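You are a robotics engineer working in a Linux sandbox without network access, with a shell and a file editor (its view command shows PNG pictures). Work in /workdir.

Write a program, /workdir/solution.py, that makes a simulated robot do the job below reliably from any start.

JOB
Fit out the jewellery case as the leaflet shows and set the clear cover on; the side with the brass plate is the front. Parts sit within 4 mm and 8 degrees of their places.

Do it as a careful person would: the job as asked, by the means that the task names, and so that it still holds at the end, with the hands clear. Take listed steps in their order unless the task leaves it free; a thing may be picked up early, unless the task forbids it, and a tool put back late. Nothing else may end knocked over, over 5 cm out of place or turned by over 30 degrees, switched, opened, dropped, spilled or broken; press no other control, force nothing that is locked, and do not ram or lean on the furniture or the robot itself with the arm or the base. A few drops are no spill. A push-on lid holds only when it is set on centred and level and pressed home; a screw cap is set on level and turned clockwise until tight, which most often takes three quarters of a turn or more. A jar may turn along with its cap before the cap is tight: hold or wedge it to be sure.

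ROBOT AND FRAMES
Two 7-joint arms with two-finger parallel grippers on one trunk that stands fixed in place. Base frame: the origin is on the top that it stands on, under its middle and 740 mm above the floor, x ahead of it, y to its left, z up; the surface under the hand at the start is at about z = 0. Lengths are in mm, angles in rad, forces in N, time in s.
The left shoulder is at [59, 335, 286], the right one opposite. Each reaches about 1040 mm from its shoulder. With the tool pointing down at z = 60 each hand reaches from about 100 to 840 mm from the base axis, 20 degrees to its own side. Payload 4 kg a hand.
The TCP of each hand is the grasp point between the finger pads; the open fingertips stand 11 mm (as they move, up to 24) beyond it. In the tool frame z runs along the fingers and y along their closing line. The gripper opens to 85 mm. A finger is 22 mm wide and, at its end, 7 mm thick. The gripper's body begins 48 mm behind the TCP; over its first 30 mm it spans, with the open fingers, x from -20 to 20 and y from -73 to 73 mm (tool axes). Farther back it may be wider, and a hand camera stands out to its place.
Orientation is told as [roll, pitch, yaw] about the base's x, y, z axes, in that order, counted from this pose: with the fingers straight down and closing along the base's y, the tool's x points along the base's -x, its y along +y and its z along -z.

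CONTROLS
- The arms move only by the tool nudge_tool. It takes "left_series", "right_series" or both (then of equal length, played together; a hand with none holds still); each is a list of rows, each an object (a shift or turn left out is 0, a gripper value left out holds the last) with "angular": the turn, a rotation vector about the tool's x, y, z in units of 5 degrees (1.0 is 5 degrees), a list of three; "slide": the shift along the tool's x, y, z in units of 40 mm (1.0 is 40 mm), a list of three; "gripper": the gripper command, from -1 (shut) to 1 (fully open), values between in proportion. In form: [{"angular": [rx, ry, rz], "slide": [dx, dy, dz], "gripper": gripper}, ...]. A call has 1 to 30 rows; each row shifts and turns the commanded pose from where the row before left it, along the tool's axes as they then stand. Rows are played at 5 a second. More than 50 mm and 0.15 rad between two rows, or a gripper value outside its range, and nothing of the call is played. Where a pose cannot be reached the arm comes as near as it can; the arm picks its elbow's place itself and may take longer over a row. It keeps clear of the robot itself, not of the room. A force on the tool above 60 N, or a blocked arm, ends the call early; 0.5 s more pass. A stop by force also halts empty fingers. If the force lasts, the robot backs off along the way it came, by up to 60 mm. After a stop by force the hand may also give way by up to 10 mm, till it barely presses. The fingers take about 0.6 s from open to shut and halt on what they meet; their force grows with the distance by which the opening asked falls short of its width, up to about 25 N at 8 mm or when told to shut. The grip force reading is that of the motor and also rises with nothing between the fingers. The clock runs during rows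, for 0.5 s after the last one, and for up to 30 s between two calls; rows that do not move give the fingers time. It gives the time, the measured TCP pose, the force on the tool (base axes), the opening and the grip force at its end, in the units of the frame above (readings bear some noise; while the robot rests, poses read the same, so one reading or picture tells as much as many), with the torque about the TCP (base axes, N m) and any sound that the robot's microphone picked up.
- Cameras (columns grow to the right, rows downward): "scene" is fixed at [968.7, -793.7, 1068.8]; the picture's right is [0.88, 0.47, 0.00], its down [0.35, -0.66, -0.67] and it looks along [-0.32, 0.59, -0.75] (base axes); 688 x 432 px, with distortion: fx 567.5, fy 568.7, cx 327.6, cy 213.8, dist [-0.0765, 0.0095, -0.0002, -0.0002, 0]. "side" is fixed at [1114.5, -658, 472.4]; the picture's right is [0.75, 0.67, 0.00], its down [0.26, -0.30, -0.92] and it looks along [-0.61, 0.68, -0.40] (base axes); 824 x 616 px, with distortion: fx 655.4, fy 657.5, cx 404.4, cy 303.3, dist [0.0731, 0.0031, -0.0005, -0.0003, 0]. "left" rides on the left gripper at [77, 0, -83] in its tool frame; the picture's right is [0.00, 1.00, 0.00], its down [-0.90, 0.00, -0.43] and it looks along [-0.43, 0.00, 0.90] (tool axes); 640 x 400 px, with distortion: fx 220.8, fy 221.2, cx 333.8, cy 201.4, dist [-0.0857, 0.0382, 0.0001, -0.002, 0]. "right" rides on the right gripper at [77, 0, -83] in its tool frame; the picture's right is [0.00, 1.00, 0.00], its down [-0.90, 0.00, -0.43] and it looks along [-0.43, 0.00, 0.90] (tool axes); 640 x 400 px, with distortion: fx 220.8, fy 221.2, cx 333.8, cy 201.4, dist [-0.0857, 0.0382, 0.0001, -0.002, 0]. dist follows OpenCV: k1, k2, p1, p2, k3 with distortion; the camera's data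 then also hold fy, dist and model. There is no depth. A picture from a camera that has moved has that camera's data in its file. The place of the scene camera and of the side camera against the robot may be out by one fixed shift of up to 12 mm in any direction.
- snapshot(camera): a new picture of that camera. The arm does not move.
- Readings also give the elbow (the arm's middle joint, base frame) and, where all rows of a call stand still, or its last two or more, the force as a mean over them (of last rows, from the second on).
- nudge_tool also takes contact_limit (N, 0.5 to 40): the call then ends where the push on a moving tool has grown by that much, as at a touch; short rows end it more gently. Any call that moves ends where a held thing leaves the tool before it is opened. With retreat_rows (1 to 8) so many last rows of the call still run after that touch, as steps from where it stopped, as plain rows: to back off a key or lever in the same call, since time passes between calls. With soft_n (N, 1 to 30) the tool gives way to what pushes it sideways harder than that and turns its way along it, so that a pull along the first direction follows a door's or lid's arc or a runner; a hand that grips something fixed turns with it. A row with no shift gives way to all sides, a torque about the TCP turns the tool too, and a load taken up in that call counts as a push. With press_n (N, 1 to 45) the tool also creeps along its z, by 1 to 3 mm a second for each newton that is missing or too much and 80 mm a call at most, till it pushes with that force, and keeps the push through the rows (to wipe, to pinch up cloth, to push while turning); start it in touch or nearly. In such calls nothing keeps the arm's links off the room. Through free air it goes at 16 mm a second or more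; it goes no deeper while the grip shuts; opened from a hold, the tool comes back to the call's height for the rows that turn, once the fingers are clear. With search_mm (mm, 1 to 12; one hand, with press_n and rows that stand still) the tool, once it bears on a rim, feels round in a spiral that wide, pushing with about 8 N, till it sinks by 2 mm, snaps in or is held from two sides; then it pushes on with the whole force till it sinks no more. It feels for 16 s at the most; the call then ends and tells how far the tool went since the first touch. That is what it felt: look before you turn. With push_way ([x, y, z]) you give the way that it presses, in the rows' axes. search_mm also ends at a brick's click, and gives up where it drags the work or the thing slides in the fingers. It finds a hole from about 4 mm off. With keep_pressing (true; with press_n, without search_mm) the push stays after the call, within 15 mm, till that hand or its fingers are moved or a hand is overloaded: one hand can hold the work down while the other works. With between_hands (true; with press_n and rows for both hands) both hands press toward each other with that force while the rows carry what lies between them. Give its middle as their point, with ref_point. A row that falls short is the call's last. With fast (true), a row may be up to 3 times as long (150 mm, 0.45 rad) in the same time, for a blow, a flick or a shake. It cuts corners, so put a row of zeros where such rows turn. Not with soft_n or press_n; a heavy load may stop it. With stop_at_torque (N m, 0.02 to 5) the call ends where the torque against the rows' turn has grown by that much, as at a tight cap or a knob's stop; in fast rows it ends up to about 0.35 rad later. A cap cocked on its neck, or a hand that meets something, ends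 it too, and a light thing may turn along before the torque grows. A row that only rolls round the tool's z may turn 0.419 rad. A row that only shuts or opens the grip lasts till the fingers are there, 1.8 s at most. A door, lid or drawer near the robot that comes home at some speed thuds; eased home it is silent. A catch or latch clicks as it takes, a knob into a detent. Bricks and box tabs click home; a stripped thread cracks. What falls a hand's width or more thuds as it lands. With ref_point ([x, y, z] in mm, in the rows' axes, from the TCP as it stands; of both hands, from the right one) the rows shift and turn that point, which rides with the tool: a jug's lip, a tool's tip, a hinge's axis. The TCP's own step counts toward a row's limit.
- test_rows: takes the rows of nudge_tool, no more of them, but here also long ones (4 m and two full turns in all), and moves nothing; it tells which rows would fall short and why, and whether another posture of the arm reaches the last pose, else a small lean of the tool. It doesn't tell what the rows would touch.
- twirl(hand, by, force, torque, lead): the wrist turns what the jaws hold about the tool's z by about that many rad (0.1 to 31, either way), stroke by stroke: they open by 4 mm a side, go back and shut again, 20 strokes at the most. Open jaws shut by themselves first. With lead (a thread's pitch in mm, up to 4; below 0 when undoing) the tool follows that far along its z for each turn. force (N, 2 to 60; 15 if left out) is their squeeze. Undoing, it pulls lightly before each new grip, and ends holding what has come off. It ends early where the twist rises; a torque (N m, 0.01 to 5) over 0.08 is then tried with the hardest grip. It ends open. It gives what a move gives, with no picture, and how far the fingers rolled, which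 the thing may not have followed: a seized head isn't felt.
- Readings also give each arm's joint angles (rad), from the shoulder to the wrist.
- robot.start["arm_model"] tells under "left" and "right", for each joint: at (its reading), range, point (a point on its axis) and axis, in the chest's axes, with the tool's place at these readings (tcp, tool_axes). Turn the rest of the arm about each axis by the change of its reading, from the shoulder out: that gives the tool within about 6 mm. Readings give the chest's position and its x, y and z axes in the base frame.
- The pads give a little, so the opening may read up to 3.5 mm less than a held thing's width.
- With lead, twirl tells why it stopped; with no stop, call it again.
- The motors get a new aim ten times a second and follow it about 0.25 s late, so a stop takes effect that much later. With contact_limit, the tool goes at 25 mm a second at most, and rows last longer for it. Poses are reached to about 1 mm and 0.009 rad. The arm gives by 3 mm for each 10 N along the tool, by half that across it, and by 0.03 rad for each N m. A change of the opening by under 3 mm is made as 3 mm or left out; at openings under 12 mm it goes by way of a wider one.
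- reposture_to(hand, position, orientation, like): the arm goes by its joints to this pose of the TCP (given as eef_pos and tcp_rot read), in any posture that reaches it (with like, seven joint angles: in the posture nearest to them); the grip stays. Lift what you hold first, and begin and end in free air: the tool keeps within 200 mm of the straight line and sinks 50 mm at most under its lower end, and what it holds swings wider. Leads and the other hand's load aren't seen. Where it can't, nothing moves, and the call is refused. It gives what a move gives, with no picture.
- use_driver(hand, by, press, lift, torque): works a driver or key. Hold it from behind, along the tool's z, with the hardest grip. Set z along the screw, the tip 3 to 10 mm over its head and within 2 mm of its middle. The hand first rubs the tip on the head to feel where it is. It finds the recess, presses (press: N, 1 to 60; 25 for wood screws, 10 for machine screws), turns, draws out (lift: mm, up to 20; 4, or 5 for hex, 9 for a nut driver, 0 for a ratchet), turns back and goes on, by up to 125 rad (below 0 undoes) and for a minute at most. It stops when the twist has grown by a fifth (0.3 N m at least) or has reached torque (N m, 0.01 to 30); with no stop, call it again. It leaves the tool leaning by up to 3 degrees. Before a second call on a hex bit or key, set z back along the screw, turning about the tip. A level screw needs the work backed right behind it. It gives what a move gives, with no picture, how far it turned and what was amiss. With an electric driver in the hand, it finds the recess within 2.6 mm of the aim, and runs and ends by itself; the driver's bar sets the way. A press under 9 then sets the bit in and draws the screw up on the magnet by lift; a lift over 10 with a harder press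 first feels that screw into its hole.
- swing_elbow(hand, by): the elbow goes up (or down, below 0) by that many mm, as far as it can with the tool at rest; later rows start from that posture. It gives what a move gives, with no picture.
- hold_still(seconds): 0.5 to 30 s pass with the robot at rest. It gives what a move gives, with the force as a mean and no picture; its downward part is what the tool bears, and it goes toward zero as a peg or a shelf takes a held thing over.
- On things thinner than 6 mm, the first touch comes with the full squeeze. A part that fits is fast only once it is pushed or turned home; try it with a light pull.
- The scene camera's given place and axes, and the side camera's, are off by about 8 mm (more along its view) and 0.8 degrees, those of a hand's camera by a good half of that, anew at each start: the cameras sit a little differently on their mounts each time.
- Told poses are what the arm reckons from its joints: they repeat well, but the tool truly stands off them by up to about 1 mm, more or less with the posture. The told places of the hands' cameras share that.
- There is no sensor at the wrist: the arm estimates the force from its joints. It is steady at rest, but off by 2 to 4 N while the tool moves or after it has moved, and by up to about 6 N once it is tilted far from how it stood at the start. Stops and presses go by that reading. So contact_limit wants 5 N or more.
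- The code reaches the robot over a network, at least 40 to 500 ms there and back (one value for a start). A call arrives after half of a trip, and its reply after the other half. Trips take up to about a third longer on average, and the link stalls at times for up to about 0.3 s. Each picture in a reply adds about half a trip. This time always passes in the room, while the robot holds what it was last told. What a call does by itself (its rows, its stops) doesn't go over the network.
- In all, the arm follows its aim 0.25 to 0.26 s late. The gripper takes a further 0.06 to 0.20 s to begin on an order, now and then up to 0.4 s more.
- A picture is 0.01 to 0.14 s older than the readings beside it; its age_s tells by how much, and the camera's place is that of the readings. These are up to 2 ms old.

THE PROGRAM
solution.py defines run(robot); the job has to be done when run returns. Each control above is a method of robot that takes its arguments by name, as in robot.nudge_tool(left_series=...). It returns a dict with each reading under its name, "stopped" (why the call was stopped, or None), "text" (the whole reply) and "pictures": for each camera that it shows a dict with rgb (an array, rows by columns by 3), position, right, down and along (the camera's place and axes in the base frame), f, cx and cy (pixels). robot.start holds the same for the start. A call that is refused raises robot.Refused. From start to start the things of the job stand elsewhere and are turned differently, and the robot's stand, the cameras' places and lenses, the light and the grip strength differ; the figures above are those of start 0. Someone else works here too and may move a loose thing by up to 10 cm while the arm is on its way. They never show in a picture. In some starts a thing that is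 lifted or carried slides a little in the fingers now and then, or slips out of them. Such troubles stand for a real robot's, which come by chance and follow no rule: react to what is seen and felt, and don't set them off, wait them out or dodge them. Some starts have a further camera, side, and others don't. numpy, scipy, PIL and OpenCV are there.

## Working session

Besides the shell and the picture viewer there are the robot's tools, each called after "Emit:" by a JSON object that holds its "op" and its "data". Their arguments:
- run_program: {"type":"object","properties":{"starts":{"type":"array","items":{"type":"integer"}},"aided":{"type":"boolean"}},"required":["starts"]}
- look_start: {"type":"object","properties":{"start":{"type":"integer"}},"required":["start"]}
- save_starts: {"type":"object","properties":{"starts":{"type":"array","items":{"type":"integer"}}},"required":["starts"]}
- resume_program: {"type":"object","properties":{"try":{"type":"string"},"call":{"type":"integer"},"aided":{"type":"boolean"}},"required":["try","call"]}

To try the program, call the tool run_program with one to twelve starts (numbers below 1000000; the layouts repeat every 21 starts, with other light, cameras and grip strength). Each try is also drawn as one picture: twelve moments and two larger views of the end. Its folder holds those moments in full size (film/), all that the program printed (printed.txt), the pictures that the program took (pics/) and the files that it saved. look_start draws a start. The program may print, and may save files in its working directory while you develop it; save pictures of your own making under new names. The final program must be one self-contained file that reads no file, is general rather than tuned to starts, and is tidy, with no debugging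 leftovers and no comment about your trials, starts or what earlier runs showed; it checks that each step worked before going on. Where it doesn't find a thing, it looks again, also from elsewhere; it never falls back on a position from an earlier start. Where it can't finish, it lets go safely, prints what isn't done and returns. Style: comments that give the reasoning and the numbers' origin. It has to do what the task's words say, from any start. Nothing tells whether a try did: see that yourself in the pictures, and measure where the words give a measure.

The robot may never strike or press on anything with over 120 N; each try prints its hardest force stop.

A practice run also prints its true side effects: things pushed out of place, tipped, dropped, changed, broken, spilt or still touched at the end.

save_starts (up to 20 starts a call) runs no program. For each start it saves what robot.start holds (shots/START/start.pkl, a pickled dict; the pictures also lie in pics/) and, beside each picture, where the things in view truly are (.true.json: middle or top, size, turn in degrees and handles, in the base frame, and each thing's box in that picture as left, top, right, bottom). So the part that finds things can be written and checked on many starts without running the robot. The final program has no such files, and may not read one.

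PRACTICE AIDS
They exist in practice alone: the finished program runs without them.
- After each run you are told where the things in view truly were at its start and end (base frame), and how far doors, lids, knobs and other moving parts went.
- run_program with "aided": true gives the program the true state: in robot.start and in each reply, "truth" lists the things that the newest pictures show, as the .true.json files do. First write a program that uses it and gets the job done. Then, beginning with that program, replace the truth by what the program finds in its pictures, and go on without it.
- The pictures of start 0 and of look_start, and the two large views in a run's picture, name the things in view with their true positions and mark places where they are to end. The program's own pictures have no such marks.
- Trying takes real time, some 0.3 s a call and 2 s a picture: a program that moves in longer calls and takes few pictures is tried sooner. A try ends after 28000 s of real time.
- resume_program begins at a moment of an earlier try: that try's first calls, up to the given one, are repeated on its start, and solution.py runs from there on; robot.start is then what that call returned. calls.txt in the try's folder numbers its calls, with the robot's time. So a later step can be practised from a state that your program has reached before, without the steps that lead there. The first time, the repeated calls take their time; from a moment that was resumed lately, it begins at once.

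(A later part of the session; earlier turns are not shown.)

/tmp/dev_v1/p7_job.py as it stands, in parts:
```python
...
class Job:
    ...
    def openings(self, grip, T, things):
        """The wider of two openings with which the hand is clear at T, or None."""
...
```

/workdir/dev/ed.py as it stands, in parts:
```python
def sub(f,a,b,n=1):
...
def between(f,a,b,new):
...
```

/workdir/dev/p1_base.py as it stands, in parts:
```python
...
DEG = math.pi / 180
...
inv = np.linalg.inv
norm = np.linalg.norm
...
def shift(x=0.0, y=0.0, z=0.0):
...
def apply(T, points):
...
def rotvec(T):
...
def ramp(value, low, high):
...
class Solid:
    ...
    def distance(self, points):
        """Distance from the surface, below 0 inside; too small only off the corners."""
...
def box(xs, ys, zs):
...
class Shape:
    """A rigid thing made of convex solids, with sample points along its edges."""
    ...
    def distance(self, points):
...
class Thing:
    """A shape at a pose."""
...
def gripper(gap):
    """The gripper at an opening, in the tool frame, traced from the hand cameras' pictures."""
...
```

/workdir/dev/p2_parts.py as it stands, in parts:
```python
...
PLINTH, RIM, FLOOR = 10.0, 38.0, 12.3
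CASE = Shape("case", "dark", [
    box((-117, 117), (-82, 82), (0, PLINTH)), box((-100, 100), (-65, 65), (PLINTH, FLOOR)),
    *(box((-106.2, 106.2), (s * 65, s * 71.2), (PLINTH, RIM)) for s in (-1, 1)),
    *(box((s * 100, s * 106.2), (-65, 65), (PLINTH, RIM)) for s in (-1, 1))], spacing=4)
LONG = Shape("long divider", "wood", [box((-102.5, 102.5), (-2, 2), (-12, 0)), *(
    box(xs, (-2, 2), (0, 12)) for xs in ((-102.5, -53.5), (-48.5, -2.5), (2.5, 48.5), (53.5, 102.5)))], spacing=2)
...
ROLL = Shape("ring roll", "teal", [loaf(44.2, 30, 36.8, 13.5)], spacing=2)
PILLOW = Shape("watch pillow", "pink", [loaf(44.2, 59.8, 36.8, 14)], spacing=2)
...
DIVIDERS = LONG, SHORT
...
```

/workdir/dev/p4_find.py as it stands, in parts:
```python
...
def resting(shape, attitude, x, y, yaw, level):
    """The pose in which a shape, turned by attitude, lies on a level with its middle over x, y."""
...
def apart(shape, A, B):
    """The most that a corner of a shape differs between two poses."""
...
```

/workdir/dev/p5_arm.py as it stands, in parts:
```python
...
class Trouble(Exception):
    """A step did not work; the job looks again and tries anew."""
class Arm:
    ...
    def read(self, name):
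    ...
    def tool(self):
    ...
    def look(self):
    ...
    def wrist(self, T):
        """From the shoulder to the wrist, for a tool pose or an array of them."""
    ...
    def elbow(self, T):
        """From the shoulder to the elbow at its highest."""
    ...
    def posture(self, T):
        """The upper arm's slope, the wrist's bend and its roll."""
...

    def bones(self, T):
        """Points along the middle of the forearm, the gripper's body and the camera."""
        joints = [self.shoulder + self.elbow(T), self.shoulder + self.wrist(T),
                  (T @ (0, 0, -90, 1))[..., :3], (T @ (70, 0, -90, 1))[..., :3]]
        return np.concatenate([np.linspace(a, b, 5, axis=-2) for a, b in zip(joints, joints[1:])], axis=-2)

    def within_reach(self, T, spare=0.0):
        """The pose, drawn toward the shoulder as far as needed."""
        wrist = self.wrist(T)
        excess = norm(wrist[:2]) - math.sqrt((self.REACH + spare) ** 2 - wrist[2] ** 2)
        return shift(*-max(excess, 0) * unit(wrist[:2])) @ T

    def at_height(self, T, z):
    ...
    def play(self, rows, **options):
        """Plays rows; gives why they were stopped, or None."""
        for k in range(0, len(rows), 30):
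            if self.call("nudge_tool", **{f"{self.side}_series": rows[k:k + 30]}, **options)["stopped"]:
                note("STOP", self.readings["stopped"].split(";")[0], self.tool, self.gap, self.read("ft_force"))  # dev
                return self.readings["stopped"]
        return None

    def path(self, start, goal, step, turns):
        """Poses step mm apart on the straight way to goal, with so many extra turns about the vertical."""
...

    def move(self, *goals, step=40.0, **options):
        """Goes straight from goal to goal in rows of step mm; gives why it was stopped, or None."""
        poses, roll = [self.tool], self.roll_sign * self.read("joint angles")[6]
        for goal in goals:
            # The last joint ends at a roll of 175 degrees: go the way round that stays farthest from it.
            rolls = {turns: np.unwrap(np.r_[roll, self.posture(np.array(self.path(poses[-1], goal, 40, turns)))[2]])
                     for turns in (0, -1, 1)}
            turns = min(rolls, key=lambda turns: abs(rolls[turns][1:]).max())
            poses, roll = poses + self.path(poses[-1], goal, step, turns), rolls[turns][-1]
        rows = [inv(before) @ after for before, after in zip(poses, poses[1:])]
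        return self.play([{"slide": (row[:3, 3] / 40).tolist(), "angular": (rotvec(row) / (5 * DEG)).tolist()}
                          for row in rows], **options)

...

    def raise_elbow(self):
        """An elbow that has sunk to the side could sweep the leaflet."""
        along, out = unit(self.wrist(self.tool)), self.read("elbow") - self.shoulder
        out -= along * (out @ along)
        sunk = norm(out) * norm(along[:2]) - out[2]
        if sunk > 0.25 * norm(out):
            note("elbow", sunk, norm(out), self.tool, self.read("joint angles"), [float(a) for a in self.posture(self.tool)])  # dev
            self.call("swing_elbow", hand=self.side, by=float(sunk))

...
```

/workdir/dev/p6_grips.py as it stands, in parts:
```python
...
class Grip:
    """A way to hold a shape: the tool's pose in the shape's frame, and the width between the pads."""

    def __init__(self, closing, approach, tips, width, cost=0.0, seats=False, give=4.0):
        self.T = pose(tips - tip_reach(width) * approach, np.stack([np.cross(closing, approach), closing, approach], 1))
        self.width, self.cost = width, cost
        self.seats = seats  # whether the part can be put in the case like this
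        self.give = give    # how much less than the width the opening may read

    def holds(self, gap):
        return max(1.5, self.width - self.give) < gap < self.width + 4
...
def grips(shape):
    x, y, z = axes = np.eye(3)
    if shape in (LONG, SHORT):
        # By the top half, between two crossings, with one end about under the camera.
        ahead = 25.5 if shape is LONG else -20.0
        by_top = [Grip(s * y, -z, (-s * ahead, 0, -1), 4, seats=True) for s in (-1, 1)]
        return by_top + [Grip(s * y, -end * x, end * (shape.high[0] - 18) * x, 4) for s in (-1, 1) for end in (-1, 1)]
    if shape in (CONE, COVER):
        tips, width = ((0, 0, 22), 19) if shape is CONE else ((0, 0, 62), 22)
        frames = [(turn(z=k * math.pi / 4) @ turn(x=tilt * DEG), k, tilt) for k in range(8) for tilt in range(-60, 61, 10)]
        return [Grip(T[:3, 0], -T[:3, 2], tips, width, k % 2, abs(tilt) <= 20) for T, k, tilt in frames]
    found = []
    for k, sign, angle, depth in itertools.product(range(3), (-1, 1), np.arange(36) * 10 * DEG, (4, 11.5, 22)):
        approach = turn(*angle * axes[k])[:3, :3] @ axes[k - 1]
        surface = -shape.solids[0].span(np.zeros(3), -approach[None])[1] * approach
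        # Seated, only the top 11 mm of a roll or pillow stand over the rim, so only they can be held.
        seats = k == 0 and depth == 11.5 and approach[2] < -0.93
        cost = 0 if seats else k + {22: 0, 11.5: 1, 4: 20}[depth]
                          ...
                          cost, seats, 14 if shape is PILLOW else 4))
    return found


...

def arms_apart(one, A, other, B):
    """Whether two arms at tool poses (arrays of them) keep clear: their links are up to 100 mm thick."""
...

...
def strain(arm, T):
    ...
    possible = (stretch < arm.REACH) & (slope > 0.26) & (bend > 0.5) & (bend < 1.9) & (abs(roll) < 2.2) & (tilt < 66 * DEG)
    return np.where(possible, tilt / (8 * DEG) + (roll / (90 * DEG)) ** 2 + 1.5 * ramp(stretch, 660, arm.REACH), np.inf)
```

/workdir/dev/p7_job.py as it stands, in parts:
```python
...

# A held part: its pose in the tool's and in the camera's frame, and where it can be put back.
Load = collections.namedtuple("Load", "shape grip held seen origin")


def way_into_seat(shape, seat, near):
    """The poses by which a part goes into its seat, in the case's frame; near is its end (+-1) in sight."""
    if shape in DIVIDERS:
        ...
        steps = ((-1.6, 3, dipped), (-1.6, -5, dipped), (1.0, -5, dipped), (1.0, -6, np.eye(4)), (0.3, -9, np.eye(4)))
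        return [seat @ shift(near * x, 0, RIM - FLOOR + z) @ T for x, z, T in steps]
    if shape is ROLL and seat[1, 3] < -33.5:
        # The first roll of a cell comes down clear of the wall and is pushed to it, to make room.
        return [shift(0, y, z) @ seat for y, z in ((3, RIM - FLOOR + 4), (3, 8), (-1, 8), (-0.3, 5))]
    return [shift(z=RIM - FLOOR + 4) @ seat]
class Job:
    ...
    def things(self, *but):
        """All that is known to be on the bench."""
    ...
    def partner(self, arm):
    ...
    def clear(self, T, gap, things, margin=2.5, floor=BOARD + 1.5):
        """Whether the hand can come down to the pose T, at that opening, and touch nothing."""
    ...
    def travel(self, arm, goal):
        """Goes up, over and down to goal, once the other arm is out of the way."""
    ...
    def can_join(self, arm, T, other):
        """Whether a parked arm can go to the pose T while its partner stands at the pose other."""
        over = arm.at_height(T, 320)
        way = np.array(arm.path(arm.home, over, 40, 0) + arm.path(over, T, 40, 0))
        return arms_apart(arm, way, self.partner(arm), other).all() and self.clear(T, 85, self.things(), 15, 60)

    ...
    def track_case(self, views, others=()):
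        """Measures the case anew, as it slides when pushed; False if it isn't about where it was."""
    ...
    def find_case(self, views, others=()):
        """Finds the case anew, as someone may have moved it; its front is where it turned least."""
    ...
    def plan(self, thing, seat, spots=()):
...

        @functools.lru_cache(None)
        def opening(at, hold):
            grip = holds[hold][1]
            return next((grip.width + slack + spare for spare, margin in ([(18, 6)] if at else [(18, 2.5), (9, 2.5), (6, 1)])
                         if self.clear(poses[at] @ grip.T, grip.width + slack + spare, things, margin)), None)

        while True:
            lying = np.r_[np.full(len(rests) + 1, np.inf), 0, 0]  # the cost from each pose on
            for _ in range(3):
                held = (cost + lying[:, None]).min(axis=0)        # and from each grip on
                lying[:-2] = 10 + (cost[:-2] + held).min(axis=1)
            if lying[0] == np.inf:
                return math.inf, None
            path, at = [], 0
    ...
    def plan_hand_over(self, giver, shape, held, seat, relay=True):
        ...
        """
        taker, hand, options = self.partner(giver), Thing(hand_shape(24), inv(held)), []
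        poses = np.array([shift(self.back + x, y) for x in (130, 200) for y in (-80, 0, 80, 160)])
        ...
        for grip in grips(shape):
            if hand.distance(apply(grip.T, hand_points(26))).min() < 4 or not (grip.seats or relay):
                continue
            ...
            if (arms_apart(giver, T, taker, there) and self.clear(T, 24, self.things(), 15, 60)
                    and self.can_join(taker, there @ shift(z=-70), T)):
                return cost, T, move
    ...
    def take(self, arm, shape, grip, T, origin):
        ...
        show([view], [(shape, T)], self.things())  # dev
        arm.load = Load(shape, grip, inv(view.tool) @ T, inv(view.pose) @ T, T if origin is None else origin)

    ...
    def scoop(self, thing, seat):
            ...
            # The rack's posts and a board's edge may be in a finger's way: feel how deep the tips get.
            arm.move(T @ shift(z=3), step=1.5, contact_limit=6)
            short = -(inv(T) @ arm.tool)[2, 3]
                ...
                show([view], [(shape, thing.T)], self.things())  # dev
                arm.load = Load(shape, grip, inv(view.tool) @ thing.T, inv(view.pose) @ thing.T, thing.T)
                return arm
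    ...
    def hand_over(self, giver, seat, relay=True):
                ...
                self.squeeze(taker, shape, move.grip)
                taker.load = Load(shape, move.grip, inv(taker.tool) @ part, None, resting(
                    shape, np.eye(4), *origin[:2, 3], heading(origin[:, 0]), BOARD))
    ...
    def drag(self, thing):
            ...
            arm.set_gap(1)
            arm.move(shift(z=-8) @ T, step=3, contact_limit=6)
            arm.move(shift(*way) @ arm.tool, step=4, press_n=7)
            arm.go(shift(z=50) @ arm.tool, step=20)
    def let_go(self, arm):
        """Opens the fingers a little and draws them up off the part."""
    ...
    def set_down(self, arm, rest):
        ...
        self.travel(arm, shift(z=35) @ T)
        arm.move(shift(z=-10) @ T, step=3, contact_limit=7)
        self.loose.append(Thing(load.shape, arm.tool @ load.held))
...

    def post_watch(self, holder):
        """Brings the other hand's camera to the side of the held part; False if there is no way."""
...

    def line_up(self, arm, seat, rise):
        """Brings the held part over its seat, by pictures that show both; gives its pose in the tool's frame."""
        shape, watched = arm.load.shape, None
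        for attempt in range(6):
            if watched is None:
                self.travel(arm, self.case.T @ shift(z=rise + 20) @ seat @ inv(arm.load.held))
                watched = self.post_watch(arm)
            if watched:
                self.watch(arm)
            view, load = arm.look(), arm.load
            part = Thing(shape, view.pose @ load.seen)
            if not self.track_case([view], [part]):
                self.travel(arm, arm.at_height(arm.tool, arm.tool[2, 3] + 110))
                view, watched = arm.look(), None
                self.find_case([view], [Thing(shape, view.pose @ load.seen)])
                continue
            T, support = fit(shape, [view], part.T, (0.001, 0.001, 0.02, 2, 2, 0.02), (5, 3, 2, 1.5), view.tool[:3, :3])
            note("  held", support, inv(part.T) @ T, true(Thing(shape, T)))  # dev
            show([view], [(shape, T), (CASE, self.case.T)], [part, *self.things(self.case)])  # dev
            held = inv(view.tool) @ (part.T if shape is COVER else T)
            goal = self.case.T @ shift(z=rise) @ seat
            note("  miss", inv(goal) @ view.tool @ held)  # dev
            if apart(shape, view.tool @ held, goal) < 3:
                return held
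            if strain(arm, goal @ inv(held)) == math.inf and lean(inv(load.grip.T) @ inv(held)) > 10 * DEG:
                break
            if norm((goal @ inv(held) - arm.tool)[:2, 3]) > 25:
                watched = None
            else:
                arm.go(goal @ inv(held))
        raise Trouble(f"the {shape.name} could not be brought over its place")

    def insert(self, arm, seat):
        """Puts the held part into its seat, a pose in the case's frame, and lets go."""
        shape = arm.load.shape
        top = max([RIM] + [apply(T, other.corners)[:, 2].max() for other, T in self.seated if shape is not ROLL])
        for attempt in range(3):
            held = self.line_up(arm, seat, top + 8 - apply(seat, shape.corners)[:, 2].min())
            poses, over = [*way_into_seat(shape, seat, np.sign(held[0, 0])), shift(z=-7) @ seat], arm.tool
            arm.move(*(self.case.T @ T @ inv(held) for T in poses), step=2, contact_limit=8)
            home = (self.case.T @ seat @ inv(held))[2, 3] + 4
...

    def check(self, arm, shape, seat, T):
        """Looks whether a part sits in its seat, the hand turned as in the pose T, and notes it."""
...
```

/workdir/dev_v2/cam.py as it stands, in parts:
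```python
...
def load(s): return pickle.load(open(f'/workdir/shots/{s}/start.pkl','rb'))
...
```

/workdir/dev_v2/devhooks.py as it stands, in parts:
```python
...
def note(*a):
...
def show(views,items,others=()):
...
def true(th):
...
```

View /workdir/v/e1.png

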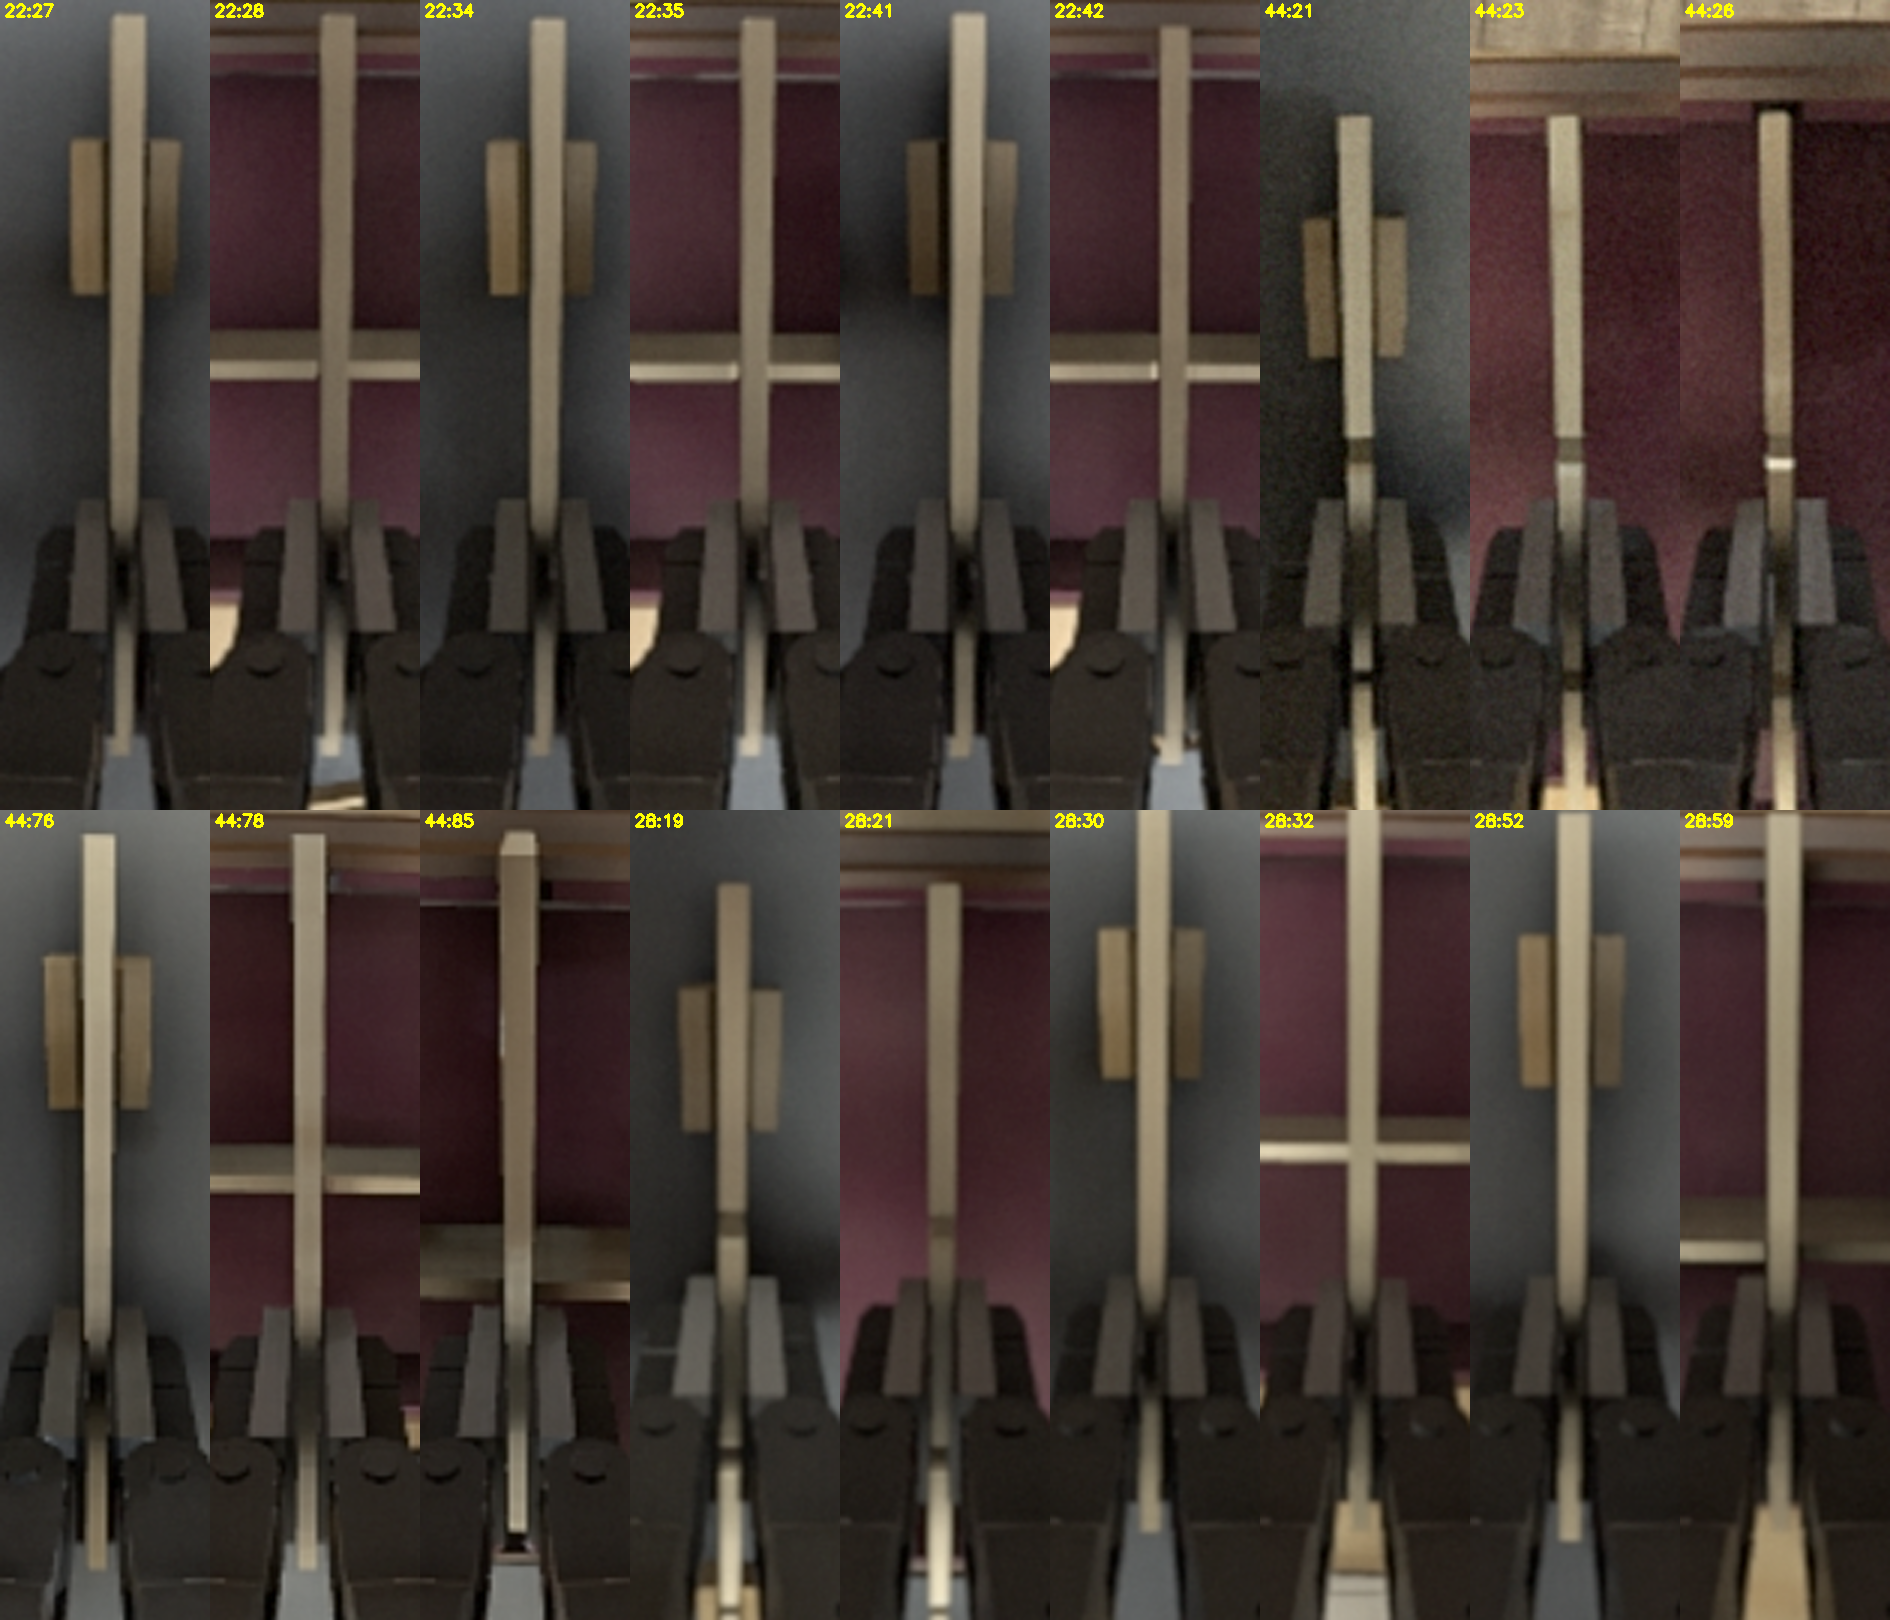

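```bash
cd /workdir; grep -v -E "    try|pic s|found " runs/015_start22/log.txt | sed -n '/==== 3/,$p' | cut -c1-200 | head -24; for f in runs/01[0-5]*/log.txt; do awk -v f=$(basename $(dirname $f)) '/gripped/{g=$4" "$5} /inserted|searched/{print g, $3, $6}' $f; done | awk '{k=$1" "$2" "$3; v=$4+0; n[k]++; if(v>3.5)b[k]++} END{for(k in n)print k,n[k],b[k]+0}' | sort | grep -v "cover 2[0-9].[0-9]0 inserted, . 0"
```

```text
105 286s ==== 3 short divider
105 286s   plan 11.04 
109 293s inspect short divider <594.8 479.6 18.0|0.0 -0.0 179.9> 0.89 was <594.9 480.1 18.0|-0.0 0.0 179.6> ERR(-0 -0 0|-0 tilt 0/0)
109 293s   plan 11.04 
113 299s gripped short divider 4.00 28.3 aim <574.8 479.7 41.5|180.0 0.0 -0.1> off <-0.3 0.3 0.7|0.3 -0.1 -0.0> [ 0.5 -0.5  3. ]
114 301s   in hand 1.00 moved <0.2 0.1 0.0|-0.0 -0.0 -0.3> ERR(-0 0 -0|-0 tilt 0/1)
116 308s   case 0.85 <0.0 -0.4 0.4|-0.1 -0.0 0.1> ERR(-1 -0 0|0 tilt 0/0)
116 308s   held 0.96 <-1.0 0.0 -0.0|-0.0 0.0 0.4> loose 0.94 <-1.0 0.1 -0.7|0.0 -2.8 0.5> ERR(-1 -2 6|-0 tilt 0/8)
116 308s   miss <-2.3 0.7 20.3|-0.1 0.2 0.3>
118 311s   case 0.80 <-0.1 0.4 -0.2|0.1 0.1 -0.1> ERR(-1 0 -0|0 tilt 0/0)
118 311s   held 0.99 <-0.1 0.1 -0.0|0.0 0.0 0.5> loose 1.00 <1.5 0.1 -0.1|0.0 -2.0 0.4> ERR(-0 -1 6|0 tilt 0/8)
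118 311s   miss <0.7 -0.3 1.3|-0.2 -0.1 0.1>
119 319s STOP stopped in row 18 (left hand): the force on the tool changed by as much as was asked <647.8 187.1 68.5|179.8 0.3 -104.1> 4.00 [0.4 0.3 2.8]
119 319s   inserted, short by 20.90 [0.4 0.3 2.8] 4.00
120 320s TROUBLE the short divider did not go in
123 333s STOP stopped in row 8 (left hand): the force on the tool changed by as much as was asked <573.7 479.3 48.5|-179.8 -0.3 0.1> 4.00 [-0.5 -0.1  2.4]
144 376s   find case [[<592.3 180.5 -0.3|-0.0 -0.0 -13.8> 0.76] [<618.0 147.3 -0.0|-0.0 0.0 -96.7> 0.20] [<592.3 180.5 -0.3|-0.0 -0.0 -13.8> 0.76] [<618.6 -89.4 0.0|0.0 -0.0 -90.1> 0.01] [<635.9 -90.2
144 376s   check 0.26 [-0.01 -0.08] <0.6 -0.1 0.0|0.0 0.0 -0.3> ERR(49 -11 0|-0 tilt 0/0)
144 396s ==== 3 short divider
144 396s   plan 11.03 
148 423s inspect short divider <592.7 479.2 18.0|-0.0 0.0 -0.3> 0.92 was <592.5 479.8 18.0|0.0 0.0 -0.2> ERR(-0 0 -0|-0 tilt 0/0)
148 423s   plan 11.03 
152 430s gripped short divider 4.00 29.1 aim <572.7 479.3 41.5|180.0 0.0 -0.3> off <0.7 -0.4 -0.0|-0.3 -0.1 0.1> [0.2 0.8 2.6]
153 431s   in hand 1.00 moved <0.1 -0.4 0.0|-0.0 -0.0 -0.2> ERR(-0 0 -0|-1 tilt 0/0)
long divider inserted 1 0
long divider inserted, 10 0
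ring cone inserted 1 0
ring cone inserted, 7 0
ring roll inserted 4 0
ring roll inserted, 34 5
ring roll searched, 5 0
short divider inserted 3 0
short divider inserted, 31 3
short divider searched, 1 0
watch pillow inserted, 11 0
```

```bash
cd /workdir; cp -r dev dev_v3; cd dev; cat ed.py; python3 - <<'E'
from ed import *
f='p5_arm.py'
between(f,'    def move(self, *goals','    def raise_elbow','''    def route(self, goal, step):
        """The way to goal; as the last joint ends at a roll of 175 degrees, it turns the way that keeps farthest from that."""
        roll = self.roll_sign * self.read("joint angles")[6]
        turns = min((0, -1, 1), key=lambda turns: abs(np.unwrap(
            np.r_[roll, self.posture(np.array(self.path(self.tool, goal, 40, turns)))[2]])[1:]).max())
        return self.path(self.tool, goal, step, turns)

    def follow(self, poses, **options):
        rows = [inv(before) @ after for before, after in zip([self.tool, *poses], poses)]
        return self.play([{"slide": (row[:3, 3] / 40).tolist(), "angular": (rotvec(row) / (5 * DEG)).tolist()}
                          for row in rows], **options)

    def feel(self, *goals, step, **options):
        """A short move from goal to goal that may end at a touch."""
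        self.follow([T for start, goal in zip([self.tool, *goals], goals) for T in self.path(start, goal, step, 0)], **options)

    def near(self, T, within=5.0):
        miss = inv(T) @ self.tool
        return norm(miss[:3, 3]) < within and norm(rotvec(miss)) < 0.006 * within

    def go(self, *goals, step=40.0, **options):
        """A move through free air: a stop, or not getting to the last goal, is a trouble."""
        for goal in goals:
            poses, misses = [] if self.near(goal, 0.3 if goal is goals[-1] else 3) else self.route(goal, step), 0
            while poses and misses < 3:
                stage, poses = poses[:10], poses[10:]  # the elbow drifts, so it is seen to on the way
                stopped = self.follow(stage, **options)
                if stopped:
                    raise Trouble(f"the {self.side} arm was {stopped.split(';')[0]}")
                if self.load and not self.load.grip.holds(self.gap):
                    raise Trouble(f"the {self.load.shape.name} slipped out of the fingers")
                self.raise_elbow()
                if not self.near(stage[-1]):
                    note("not there", inv(stage[-1]) @ self.tool, self.tool, self.read("joint angles"), [float(a) for a in self.posture(self.tool)])  # dev
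                    poses, misses = self.route(goal, step), misses + 1
        if not self.near(goals[-1]):
            raise Trouble(f"the {self.side} arm fell short of its goal")

''')
sub(f,'self.gap, self.read("ft_force"))  # dev','self.gap, self.read("ft_force"), self.read("elbow"))  # dev')
between(f,'    def bones','    def within_reach','''    def bones(self, T):
        """Points along the middle of the forearm and the wrist."""
        joints = [self.shoulder + self.elbow(T), self.shoulder + self.wrist(T), (T @ (0, 0, -130, 1))[..., :3]]
        return np.concatenate([np.linspace(a, b, 6, axis=-2) for a, b in zip(joints, joints[1:])], axis=-2)

''')
f='p6_grips.py'
between(f,'@functools.lru_cache(None)\ndef hand_shape','def way_in','''@functools.lru_cache(None)
def hand_shape(gap, whole=False):
    """The gripper in the tool's frame; the whole hand takes in its camera and the wrist."""
    rest = [box((38, 98), (-25, 25), (-125, -68)), box((-45, 45), (-45, 45), (-350, -170))]
    return Shape("hand", "dark", gripper(gap) + rest * whole, spacing=50)


@functools.lru_cache(None)
def hand_points(gap):
    return np.vstack([solid.wire for solid in hand_shape(gap, True).solids])


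''')
between(f,'def arms_apart','@functools.lru_cache(None)\ndef slants','''def hands_apart(A, gap, B, other_gap):
    """The room between two hands at those tool poses and openings."""
    return hand_shape(other_gap, True).distance(apply(inv(B) @ A, hand_points(gap)[::2])).min()


def arms_apart(one, A, other, B):
    """Whether two arms at tool poses (arrays of them) keep clear: their links are up to 100 mm thick."""
    return norm(one.bones(A)[..., None, :] - other.bones(B)[..., None, :, :], axis=-1).min(axis=(-2, -1)) > 150


''')
sub(f,'+ 1.5 * ramp(stretch, 660, arm.REACH), np.inf)','+ 3 * ramp(slope, 0.6, 0.26), np.inf)')
f='p7_job.py'
between(f,'    def post_watch','    def check(','''    def line_up(self, arm, seat, rise):
        """Brings the held part over its seat, by pictures of the case from the camera that measured the part."""
        shape, held = arm.load.shape, arm.load.held
        self.travel(arm, self.case.T @ shift(z=rise + 12) @ seat @ inv(held))
        for attempt in range(5):
            view, part = arm.look(), Thing(shape, arm.tool @ held)
            if not self.track_case([view], [part]):
                arm.go(arm.at_height(arm.tool, arm.tool[2, 3] + 110))
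                self.find_case([arm.look()], [Thing(shape, arm.tool @ held)])
                self.travel(arm, self.case.T @ shift(z=rise + 12) @ seat @ inv(held))
                continue
            show([view], [(shape, part.T), (CASE, self.case.T)], [part, *self.things(self.case)])  # dev
            goal = self.case.T @ shift(z=rise) @ seat
            note("  miss", inv(goal) @ part.T, true(part))  # dev
            if apart(shape, part.T, goal) < 3:
                return
            arm.go(goal @ inv(held))
        raise Trouble(f"the {shape.name} could not be brought over its place")

    def insert(self, arm, seat):
        """Puts the held part into its seat, a pose in the case's frame, and lets go.

        A part that has slid in the fingers stops short. It is then put back, which squares it again.
        """
        shape, held = arm.load.shape, arm.load.held
        top = max([RIM] + [apply(T, other.corners)[:, 2].max() for other, T in self.seated if shape is not ROLL])
        self.line_up(arm, seat, top + 8 - apply(seat, shape.corners)[:, 2].min())
        over, home = arm.tool, (self.case.T @ seat @ inv(held))[2, 3]
        poses = [*way_into_seat(shape, seat, np.sign(held[0, 0]), (0, -1.2, 1.2)[self.setbacks % 3]), shift(z=-7) @ seat]
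        arm.feel(*(self.case.T @ T @ inv(held) for T in poses), step=2, contact_limit=8)
        note("  inserted, short by", arm.tool[2, 3] - home, arm.read("ft_force"), arm.gap)  # dev
        # Where it bears on the other half of a joint, 12 mm up, or on a cell's rim, feel for the way in.
        if 4 < arm.tool[2, 3] - home < (14 if shape in DIVIDERS else 34):
            arm.play([{}] * 5, press_n=9, search_mm=2 if shape in DIVIDERS else 4, push_way=(-arm.tool[2, :3]).tolist())
            arm.feel(shift(z=2) @ arm.tool, step=2)  # 9 N bend the arm by nearly 3 mm
            note("  searched, short by", arm.tool[2, 3] - home, arm.read("ft_force"), [l for l in arm.readings["text"].splitlines() if "touch" in l])  # dev
        if arm.tool[2, 3] - home > 9:  # any lower, its cell or grooves already guide it
            show([arm.look()], [(shape, self.case.T @ seat), (CASE, self.case.T)], [])  # dev
            arm.go(arm.at_height(arm.tool, over[2, 3] + 12), step=8)
            raise Trouble(f"the {shape.name} did not go in")
        self.let_go(arm)

''')
sub(f,'def way_into_seat(shape, seat, near):\n    """The poses by which a part goes into its seat, in the case\'s frame; near is its end (+-1) in sight."""',
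 'def way_into_seat(shape, seat, near, bias):\n    """The poses by which a part goes into its seat, in the case\'s frame.\n\n    near is a divider\'s end (+-1) that is under the camera, and bias shifts it that way for a further try.\n    """')
sub(f,'shift(near * x, 0, RIM','shift(near * (x + bias), 0, RIM')
sub(f,'''# A held part: its pose in the tool's and in the camera's frame, and where it can be put back.
Load = collections.namedtuple("Load", "shape grip held seen origin")''','''# A held part: its pose in the tool's frame, and where it can be put back.
Load = collections.namedtuple("Load", "shape grip held origin")''')
sub(f,'inv(view.tool) @ T, inv(view.pose) @ T, T if','inv(view.tool) @ T, T if')
sub(f,'inv(view.tool) @ thing.T, inv(view.pose) @ thing.T, thing.T)','inv(view.tool) @ thing.T, thing.T)')
sub(f,'inv(taker.tool) @ part, None, resting(','inv(taker.tool) @ part, resting(')
sub(f,'arm.move(T @ shift(z=3), step=1.5','arm.feel(T @ shift(z=3), step=1.5')
sub(f,'arm.move(shift(z=-8) @ T','arm.feel(shift(z=-8) @ T')
sub(f,'arm.move(shift(*way) @ arm.tool','arm.feel(shift(*way) @ arm.tool')
sub(f,'arm.move(shift(z=-10) @ T','arm.feel(shift(z=-10) @ T')
sub(f,'''        return arms_apart(arm, way, self.partner(arm), other).all() and self.clear(T, 85, self.things(), 15, 60)''',
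'''        return (arms_apart(arm, way, self.partner(arm), other).all() and self.clear(T, 85, self.things(), 15, 60)
                and all(hands_apart(there, 85, other, 24) > 25 for there in way[::-1]))''')
sub(f,'''        taker, hand, options = self.partner(giver), Thing(hand_shape(24), inv(held)), []''','''        taker, options = self.partner(giver), []''')
sub(f,'if hand.distance(apply(grip.T, hand_points(26))).min() < 4 or','if hands_apart(grip.T, 26, inv(held), 24) < 4 or')
sub(f,'''                    and self.can_join(taker, there @ shift(z=-70), T)):''','''                    and self.can_join(taker, there @ shift(z=-70), T) and self.can_join(giver, T @ shift(z=-70), there)):''')
sub(f,'"""Whether a parked arm can go to the pose T while','"""Whether an arm can go between its parking place and the pose T while')
E
grep -n "\.move(\|seen" p*.py | grep -v "move\.\(arm\|grip\)" | cut -c1-150
```

```text
def sub(f,a,b,n=1):
    f='/workdir/dev/'+f;s=open(f).read();assert s.count(a)>=1,(f,a[:80]);open(f,'w').write(s.replace(a,b) if n==0 else s.replace(a,b,n))
def between(f,a,b,new):
    "replace from the start of a up to (not including) b"
    f='/workdir/dev/'+f;s=open(f).read();i=s.index(a);j=s.index(b,i+1) if b else len(s);open(f,'w').write(s[:i]+new+s[j:])
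p1_base.py:167:        """The edge samples seen from origin, given the angle that a pixel takes up.
p4_find.py:125:    """The levels that a thing over a place can lie on, by what is seen round it."""
p4_find.py:245:    """Whether a part is seen at a pose, as it would be when fully down."""
p5_arm.py:122:                stage, poses = poses[:10], poses[10:]  # the elbow drifts, so it is seen to on the way
p7_job.py:158:            raise Trouble("the case is not to be seen")
p7_job.py:173:            raise Trouble("the brass plate is not to be seen")
p7_job.py:218:            raise Trouble("the case is not to be seen")
p7_job.py:259:        """Places where a board is seen to be bare, with room for a part, the roomiest first."""
p7_job.py:557:            raise Trouble(f"no {shape.name} is to be seen")
```

```bash
cd /workdir; cp dev/extra.py dev/extra_drop.py; sed -i 's/arm.feel(shift(z=-10) @ T, step=3, contact_limit=7)/arm.feel(shift(z=-10) @ T, step=3, contact_limit=12)/' dev/p7_job.py; cat > dev/extra.py <<'E'

# ---- scenario: is a deeper grip more secure? carry once and stop
_g=grips
@functools.lru_cache(None)
def grips(shape):
    G=_g(shape)
    if shape in (ROLL,PILLOW):
        for g in G:
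            top=abs(g.T[0,1])>.9 and g.T[2,2]<-.93
            if g.seats: g.seats=False
            elif top and g.cost==0: g.seats=True
    return G
def _ins(self,arm,seat):
    self.line_up(arm,seat,40)
    v=arm.look();t=min(_truth[0],key=lambda t:norm(apply(arm.tool,(0,0,25))-t['centre']))
    print('carried',t,apply(inv(arm.tool),t['centre']),arm.load.held[:3,3]);raise KeyError
Job.insert=_ins
E
python3 dev/build.py resume 017_start22 158 extra
```

```text
[42, 71, 100, 129, 158, 191, 213, 240, 271, 320, 340, 361, 395, 428, 447, 468, 501, 541, 585, 626, 681, 716, 737, 772]
1698 lines
```

Emit:
{"op": "resume_program", "data": {"try": "017_start22", "call": 158, "aided": true}}

```text
start 22: the program ran to its end; ended at 324 s after 25 calls; force stops 0; side effects: case roll0 is still touched; picture: runs/018_start22/film.png
truly, at the start (base frame, mm): jewellery case middle [593.0, 181.0, 19.0], turned -14.0 degrees; long divider middle [445.0, 465.0, 18.0], turned 90.0 degrees; short divider middle [595.0, 380.0, 18.0], turned 180.0 degrees; short divider middle [595.0, 430.0, 18.0], turned 180.0 degrees; short divider middle [595.0, 480.0, 18.0], turned 180.0 degrees; ring roll middle [660.0, -178.0, 25.0], turned 90.0 degrees; ring roll middle [660.0, -116.0, 25.0], turned 180.0 degrees; ring roll middle [660.0, -54.0, 25.0], turned 90.0 degrees; ring roll middle [660.0, 8.0, 25.0], turned 180.0 degrees; watch pillow middle [711.0, 578.0, 23.0], turned -20.0 degrees; watch pillow middle [639.0, 535.0, 25.0], turned 2.0 degrees; ring cone middle [595.0, -85.0, 30.0], turned 180.0 degrees; case cover middle [482.0, -85.0, 47.0], turned 90.0 degrees; cover board middle [550.0, -85.0, 3.0], turned 90.0 degrees; divider rack middle [550.0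, 465.0, 8.0], turned 90.0 degrees; case leaflet middle [275.0, 225.0, 133.0], turned 92.0 degrees
truly, at the end (base frame, mm): jewellery case middle [593.0, 181.0, 19.0], turned -14.0 degrees; long divider middle [593.0, 180.0, 24.0], turned -14.0 degrees; short divider middle [593.0, 180.0, 24.0], turned 76.0 degrees; short divider middle [543.0, 193.0, 24.0], turned 76.0 degrees; short divider middle [642.0, 168.0, 24.0], turned 76.0 degrees; ring roll middle [557.0, 139.0, 71.0], turned 166.0 degrees; ring roll middle [660.0, -116.0, 25.0], turned 180.0 degrees; ring roll middle [660.0, -54.0, 25.0], turned 90.0 degrees; ring roll middle [660.0, 8.0, 25.0], turned 180.0 degrees; watch pillow middle [710.0, 578.0, 23.0], turned -20.0 degrees; watch pillow middle [638.0, 535.0, 25.0], turned 2.0 degrees; ring cone middle [595.0, -85.0, 30.0], turned 180.0 degrees; case cover middle [482.0, -85.0, 47.0], turned 90.0 degrees; cover board middle [550.0, -85.0, 3.0], turned 90.0 degrees; case leaflet middle [275.0, 225.0, 133.0], turned 92.0 degrees; blue jeans middle [369.0, 714.0, 40.0], its own corners (two of the hem, then the upper outer ends) [[500.0, 738.0, 45.0], [394.0, 814.0, 29.0], [290.0, 814.0, 6.0], [343.0, 716.0, 10.0]], the middle of its top edge [285.0, 729.0, 5.0], 22% lying open
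carried {'name': 'ring roll', 'centre': [557.0, 139.0, 71.0], 'size': [45.0, 30.0, 37.0], 'yaw': 166.0, 'tilt': 1, 'foot_top_z': [52.0, 90.0]} [-0.20055567 -0.17160754 19.79874562] [-1.07383181  0.12106906 18.89704774]
CRASH KeyError()
```

```bash
cd /workdir/dev; python3 - <<'E'
from ed import *
f='p6_grips.py'
sub(f,'cost=0.0, seats=False, give=4.0):','cost=0.0, seats=False, give=4.0, short=0.0):')
sub(f,'''        self.give = give    # how much less than the width the opening may read
''','''        self.give = give    # how much less than the width the opening may read
        self.short = short  # how far over its seat the part is when the fingertips meet the rim
''')
between(f,'        # By the top half','        return by_top','''        # From above, between two crossings, with one end about under the camera; the posts that hold a
        # short one in the rack leave only its top half free there.
        ahead, tips = (25.5, -8) if shape is LONG else (-20, -1)
        by_top = [Grip(s * y, -z, (-s * ahead, 0, tips), 4, seats=True) for s in (-1, 1)]
''')
between(f,'        # Seated, only the top 11','    return found','''        tips = surface + depth * approach
        # A cell has no room for the fingers, so a part that is held deep slides down its last 11 mm alone.
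        short = max(0, RIM - FLOOR - shape.high[2] - tips[2] + 11 * abs(approach[1]))
        seats = k == 0 and depth > 4 and approach[2] < -0.93 and short < 13
        found.append(Grip(sign * axes[k], approach, tips, 2 * shape.high[k], k + {22: 0, 11.5: 4, 4: 20}[depth],
                          seats, 14 if shape is PILLOW else 4, short))
''')
f='p7_job.py'
sub(f,'def way_into_seat(shape, seat, near, bias):\n    """The poses by which a part goes into its seat','def way_into_seat(shape, seat, near, bias, short):\n    """The poses by which a part goes into its seat, till it is short mm over it')
sub(f,'((3, RIM - FLOOR + 4), (3, 8), (-1, 8), (-0.3, 5))]','((3, RIM - FLOOR + 4), (3, short + 4), (-1, short + 4), (-0.3, short + 2))]')
sub(f,'''        shape, held = arm.load.shape, arm.load.held
        top =''','''        shape, held, short = arm.load.shape, arm.load.held, arm.load.grip.short
        top =''')
sub(f,'''[self.setbacks % 3]), shift(z=-7) @ seat]''','''[self.setbacks % 3], short),
                 shift(z=short - 7) @ seat]''')
sub(f,'if 4 < arm.tool[2, 3] - home < (14','if short + 4 < arm.tool[2, 3] - home < (14')
sub(f,'if arm.tool[2, 3] - home > 9:','if arm.tool[2, 3] - home > max(9, short + 4):')
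sub(f,'short by", arm.tool[2, 3] - home,','short by", arm.tool[2, 3] - home - short, short,',0)
E
python3 - <<'E'
import sys;sys.path.insert(0,'/workdir/dev')
from dv import *
for sh in (ROLL,PILLOW):
    print(sh.name,sorted({(round(g.cost,1),round(float(g.short),1),round(math.degrees(math.acos(-g.T[2,2])))) for g in grips(sh) if g.seats}))
E
python3 build.py
```

```text
ring roll [(0, 10.9, 0), (0, 12.7, 10), (4, 0.4, 0), (4, 2.4, 10), (4, 4.5, 20)]
watch pillow [(0, 10.9, 0), (0, 12.5, 10), (4, 0.4, 0), (4, 2.1, 10), (4, 3.5, 20)]
1683 lines
```

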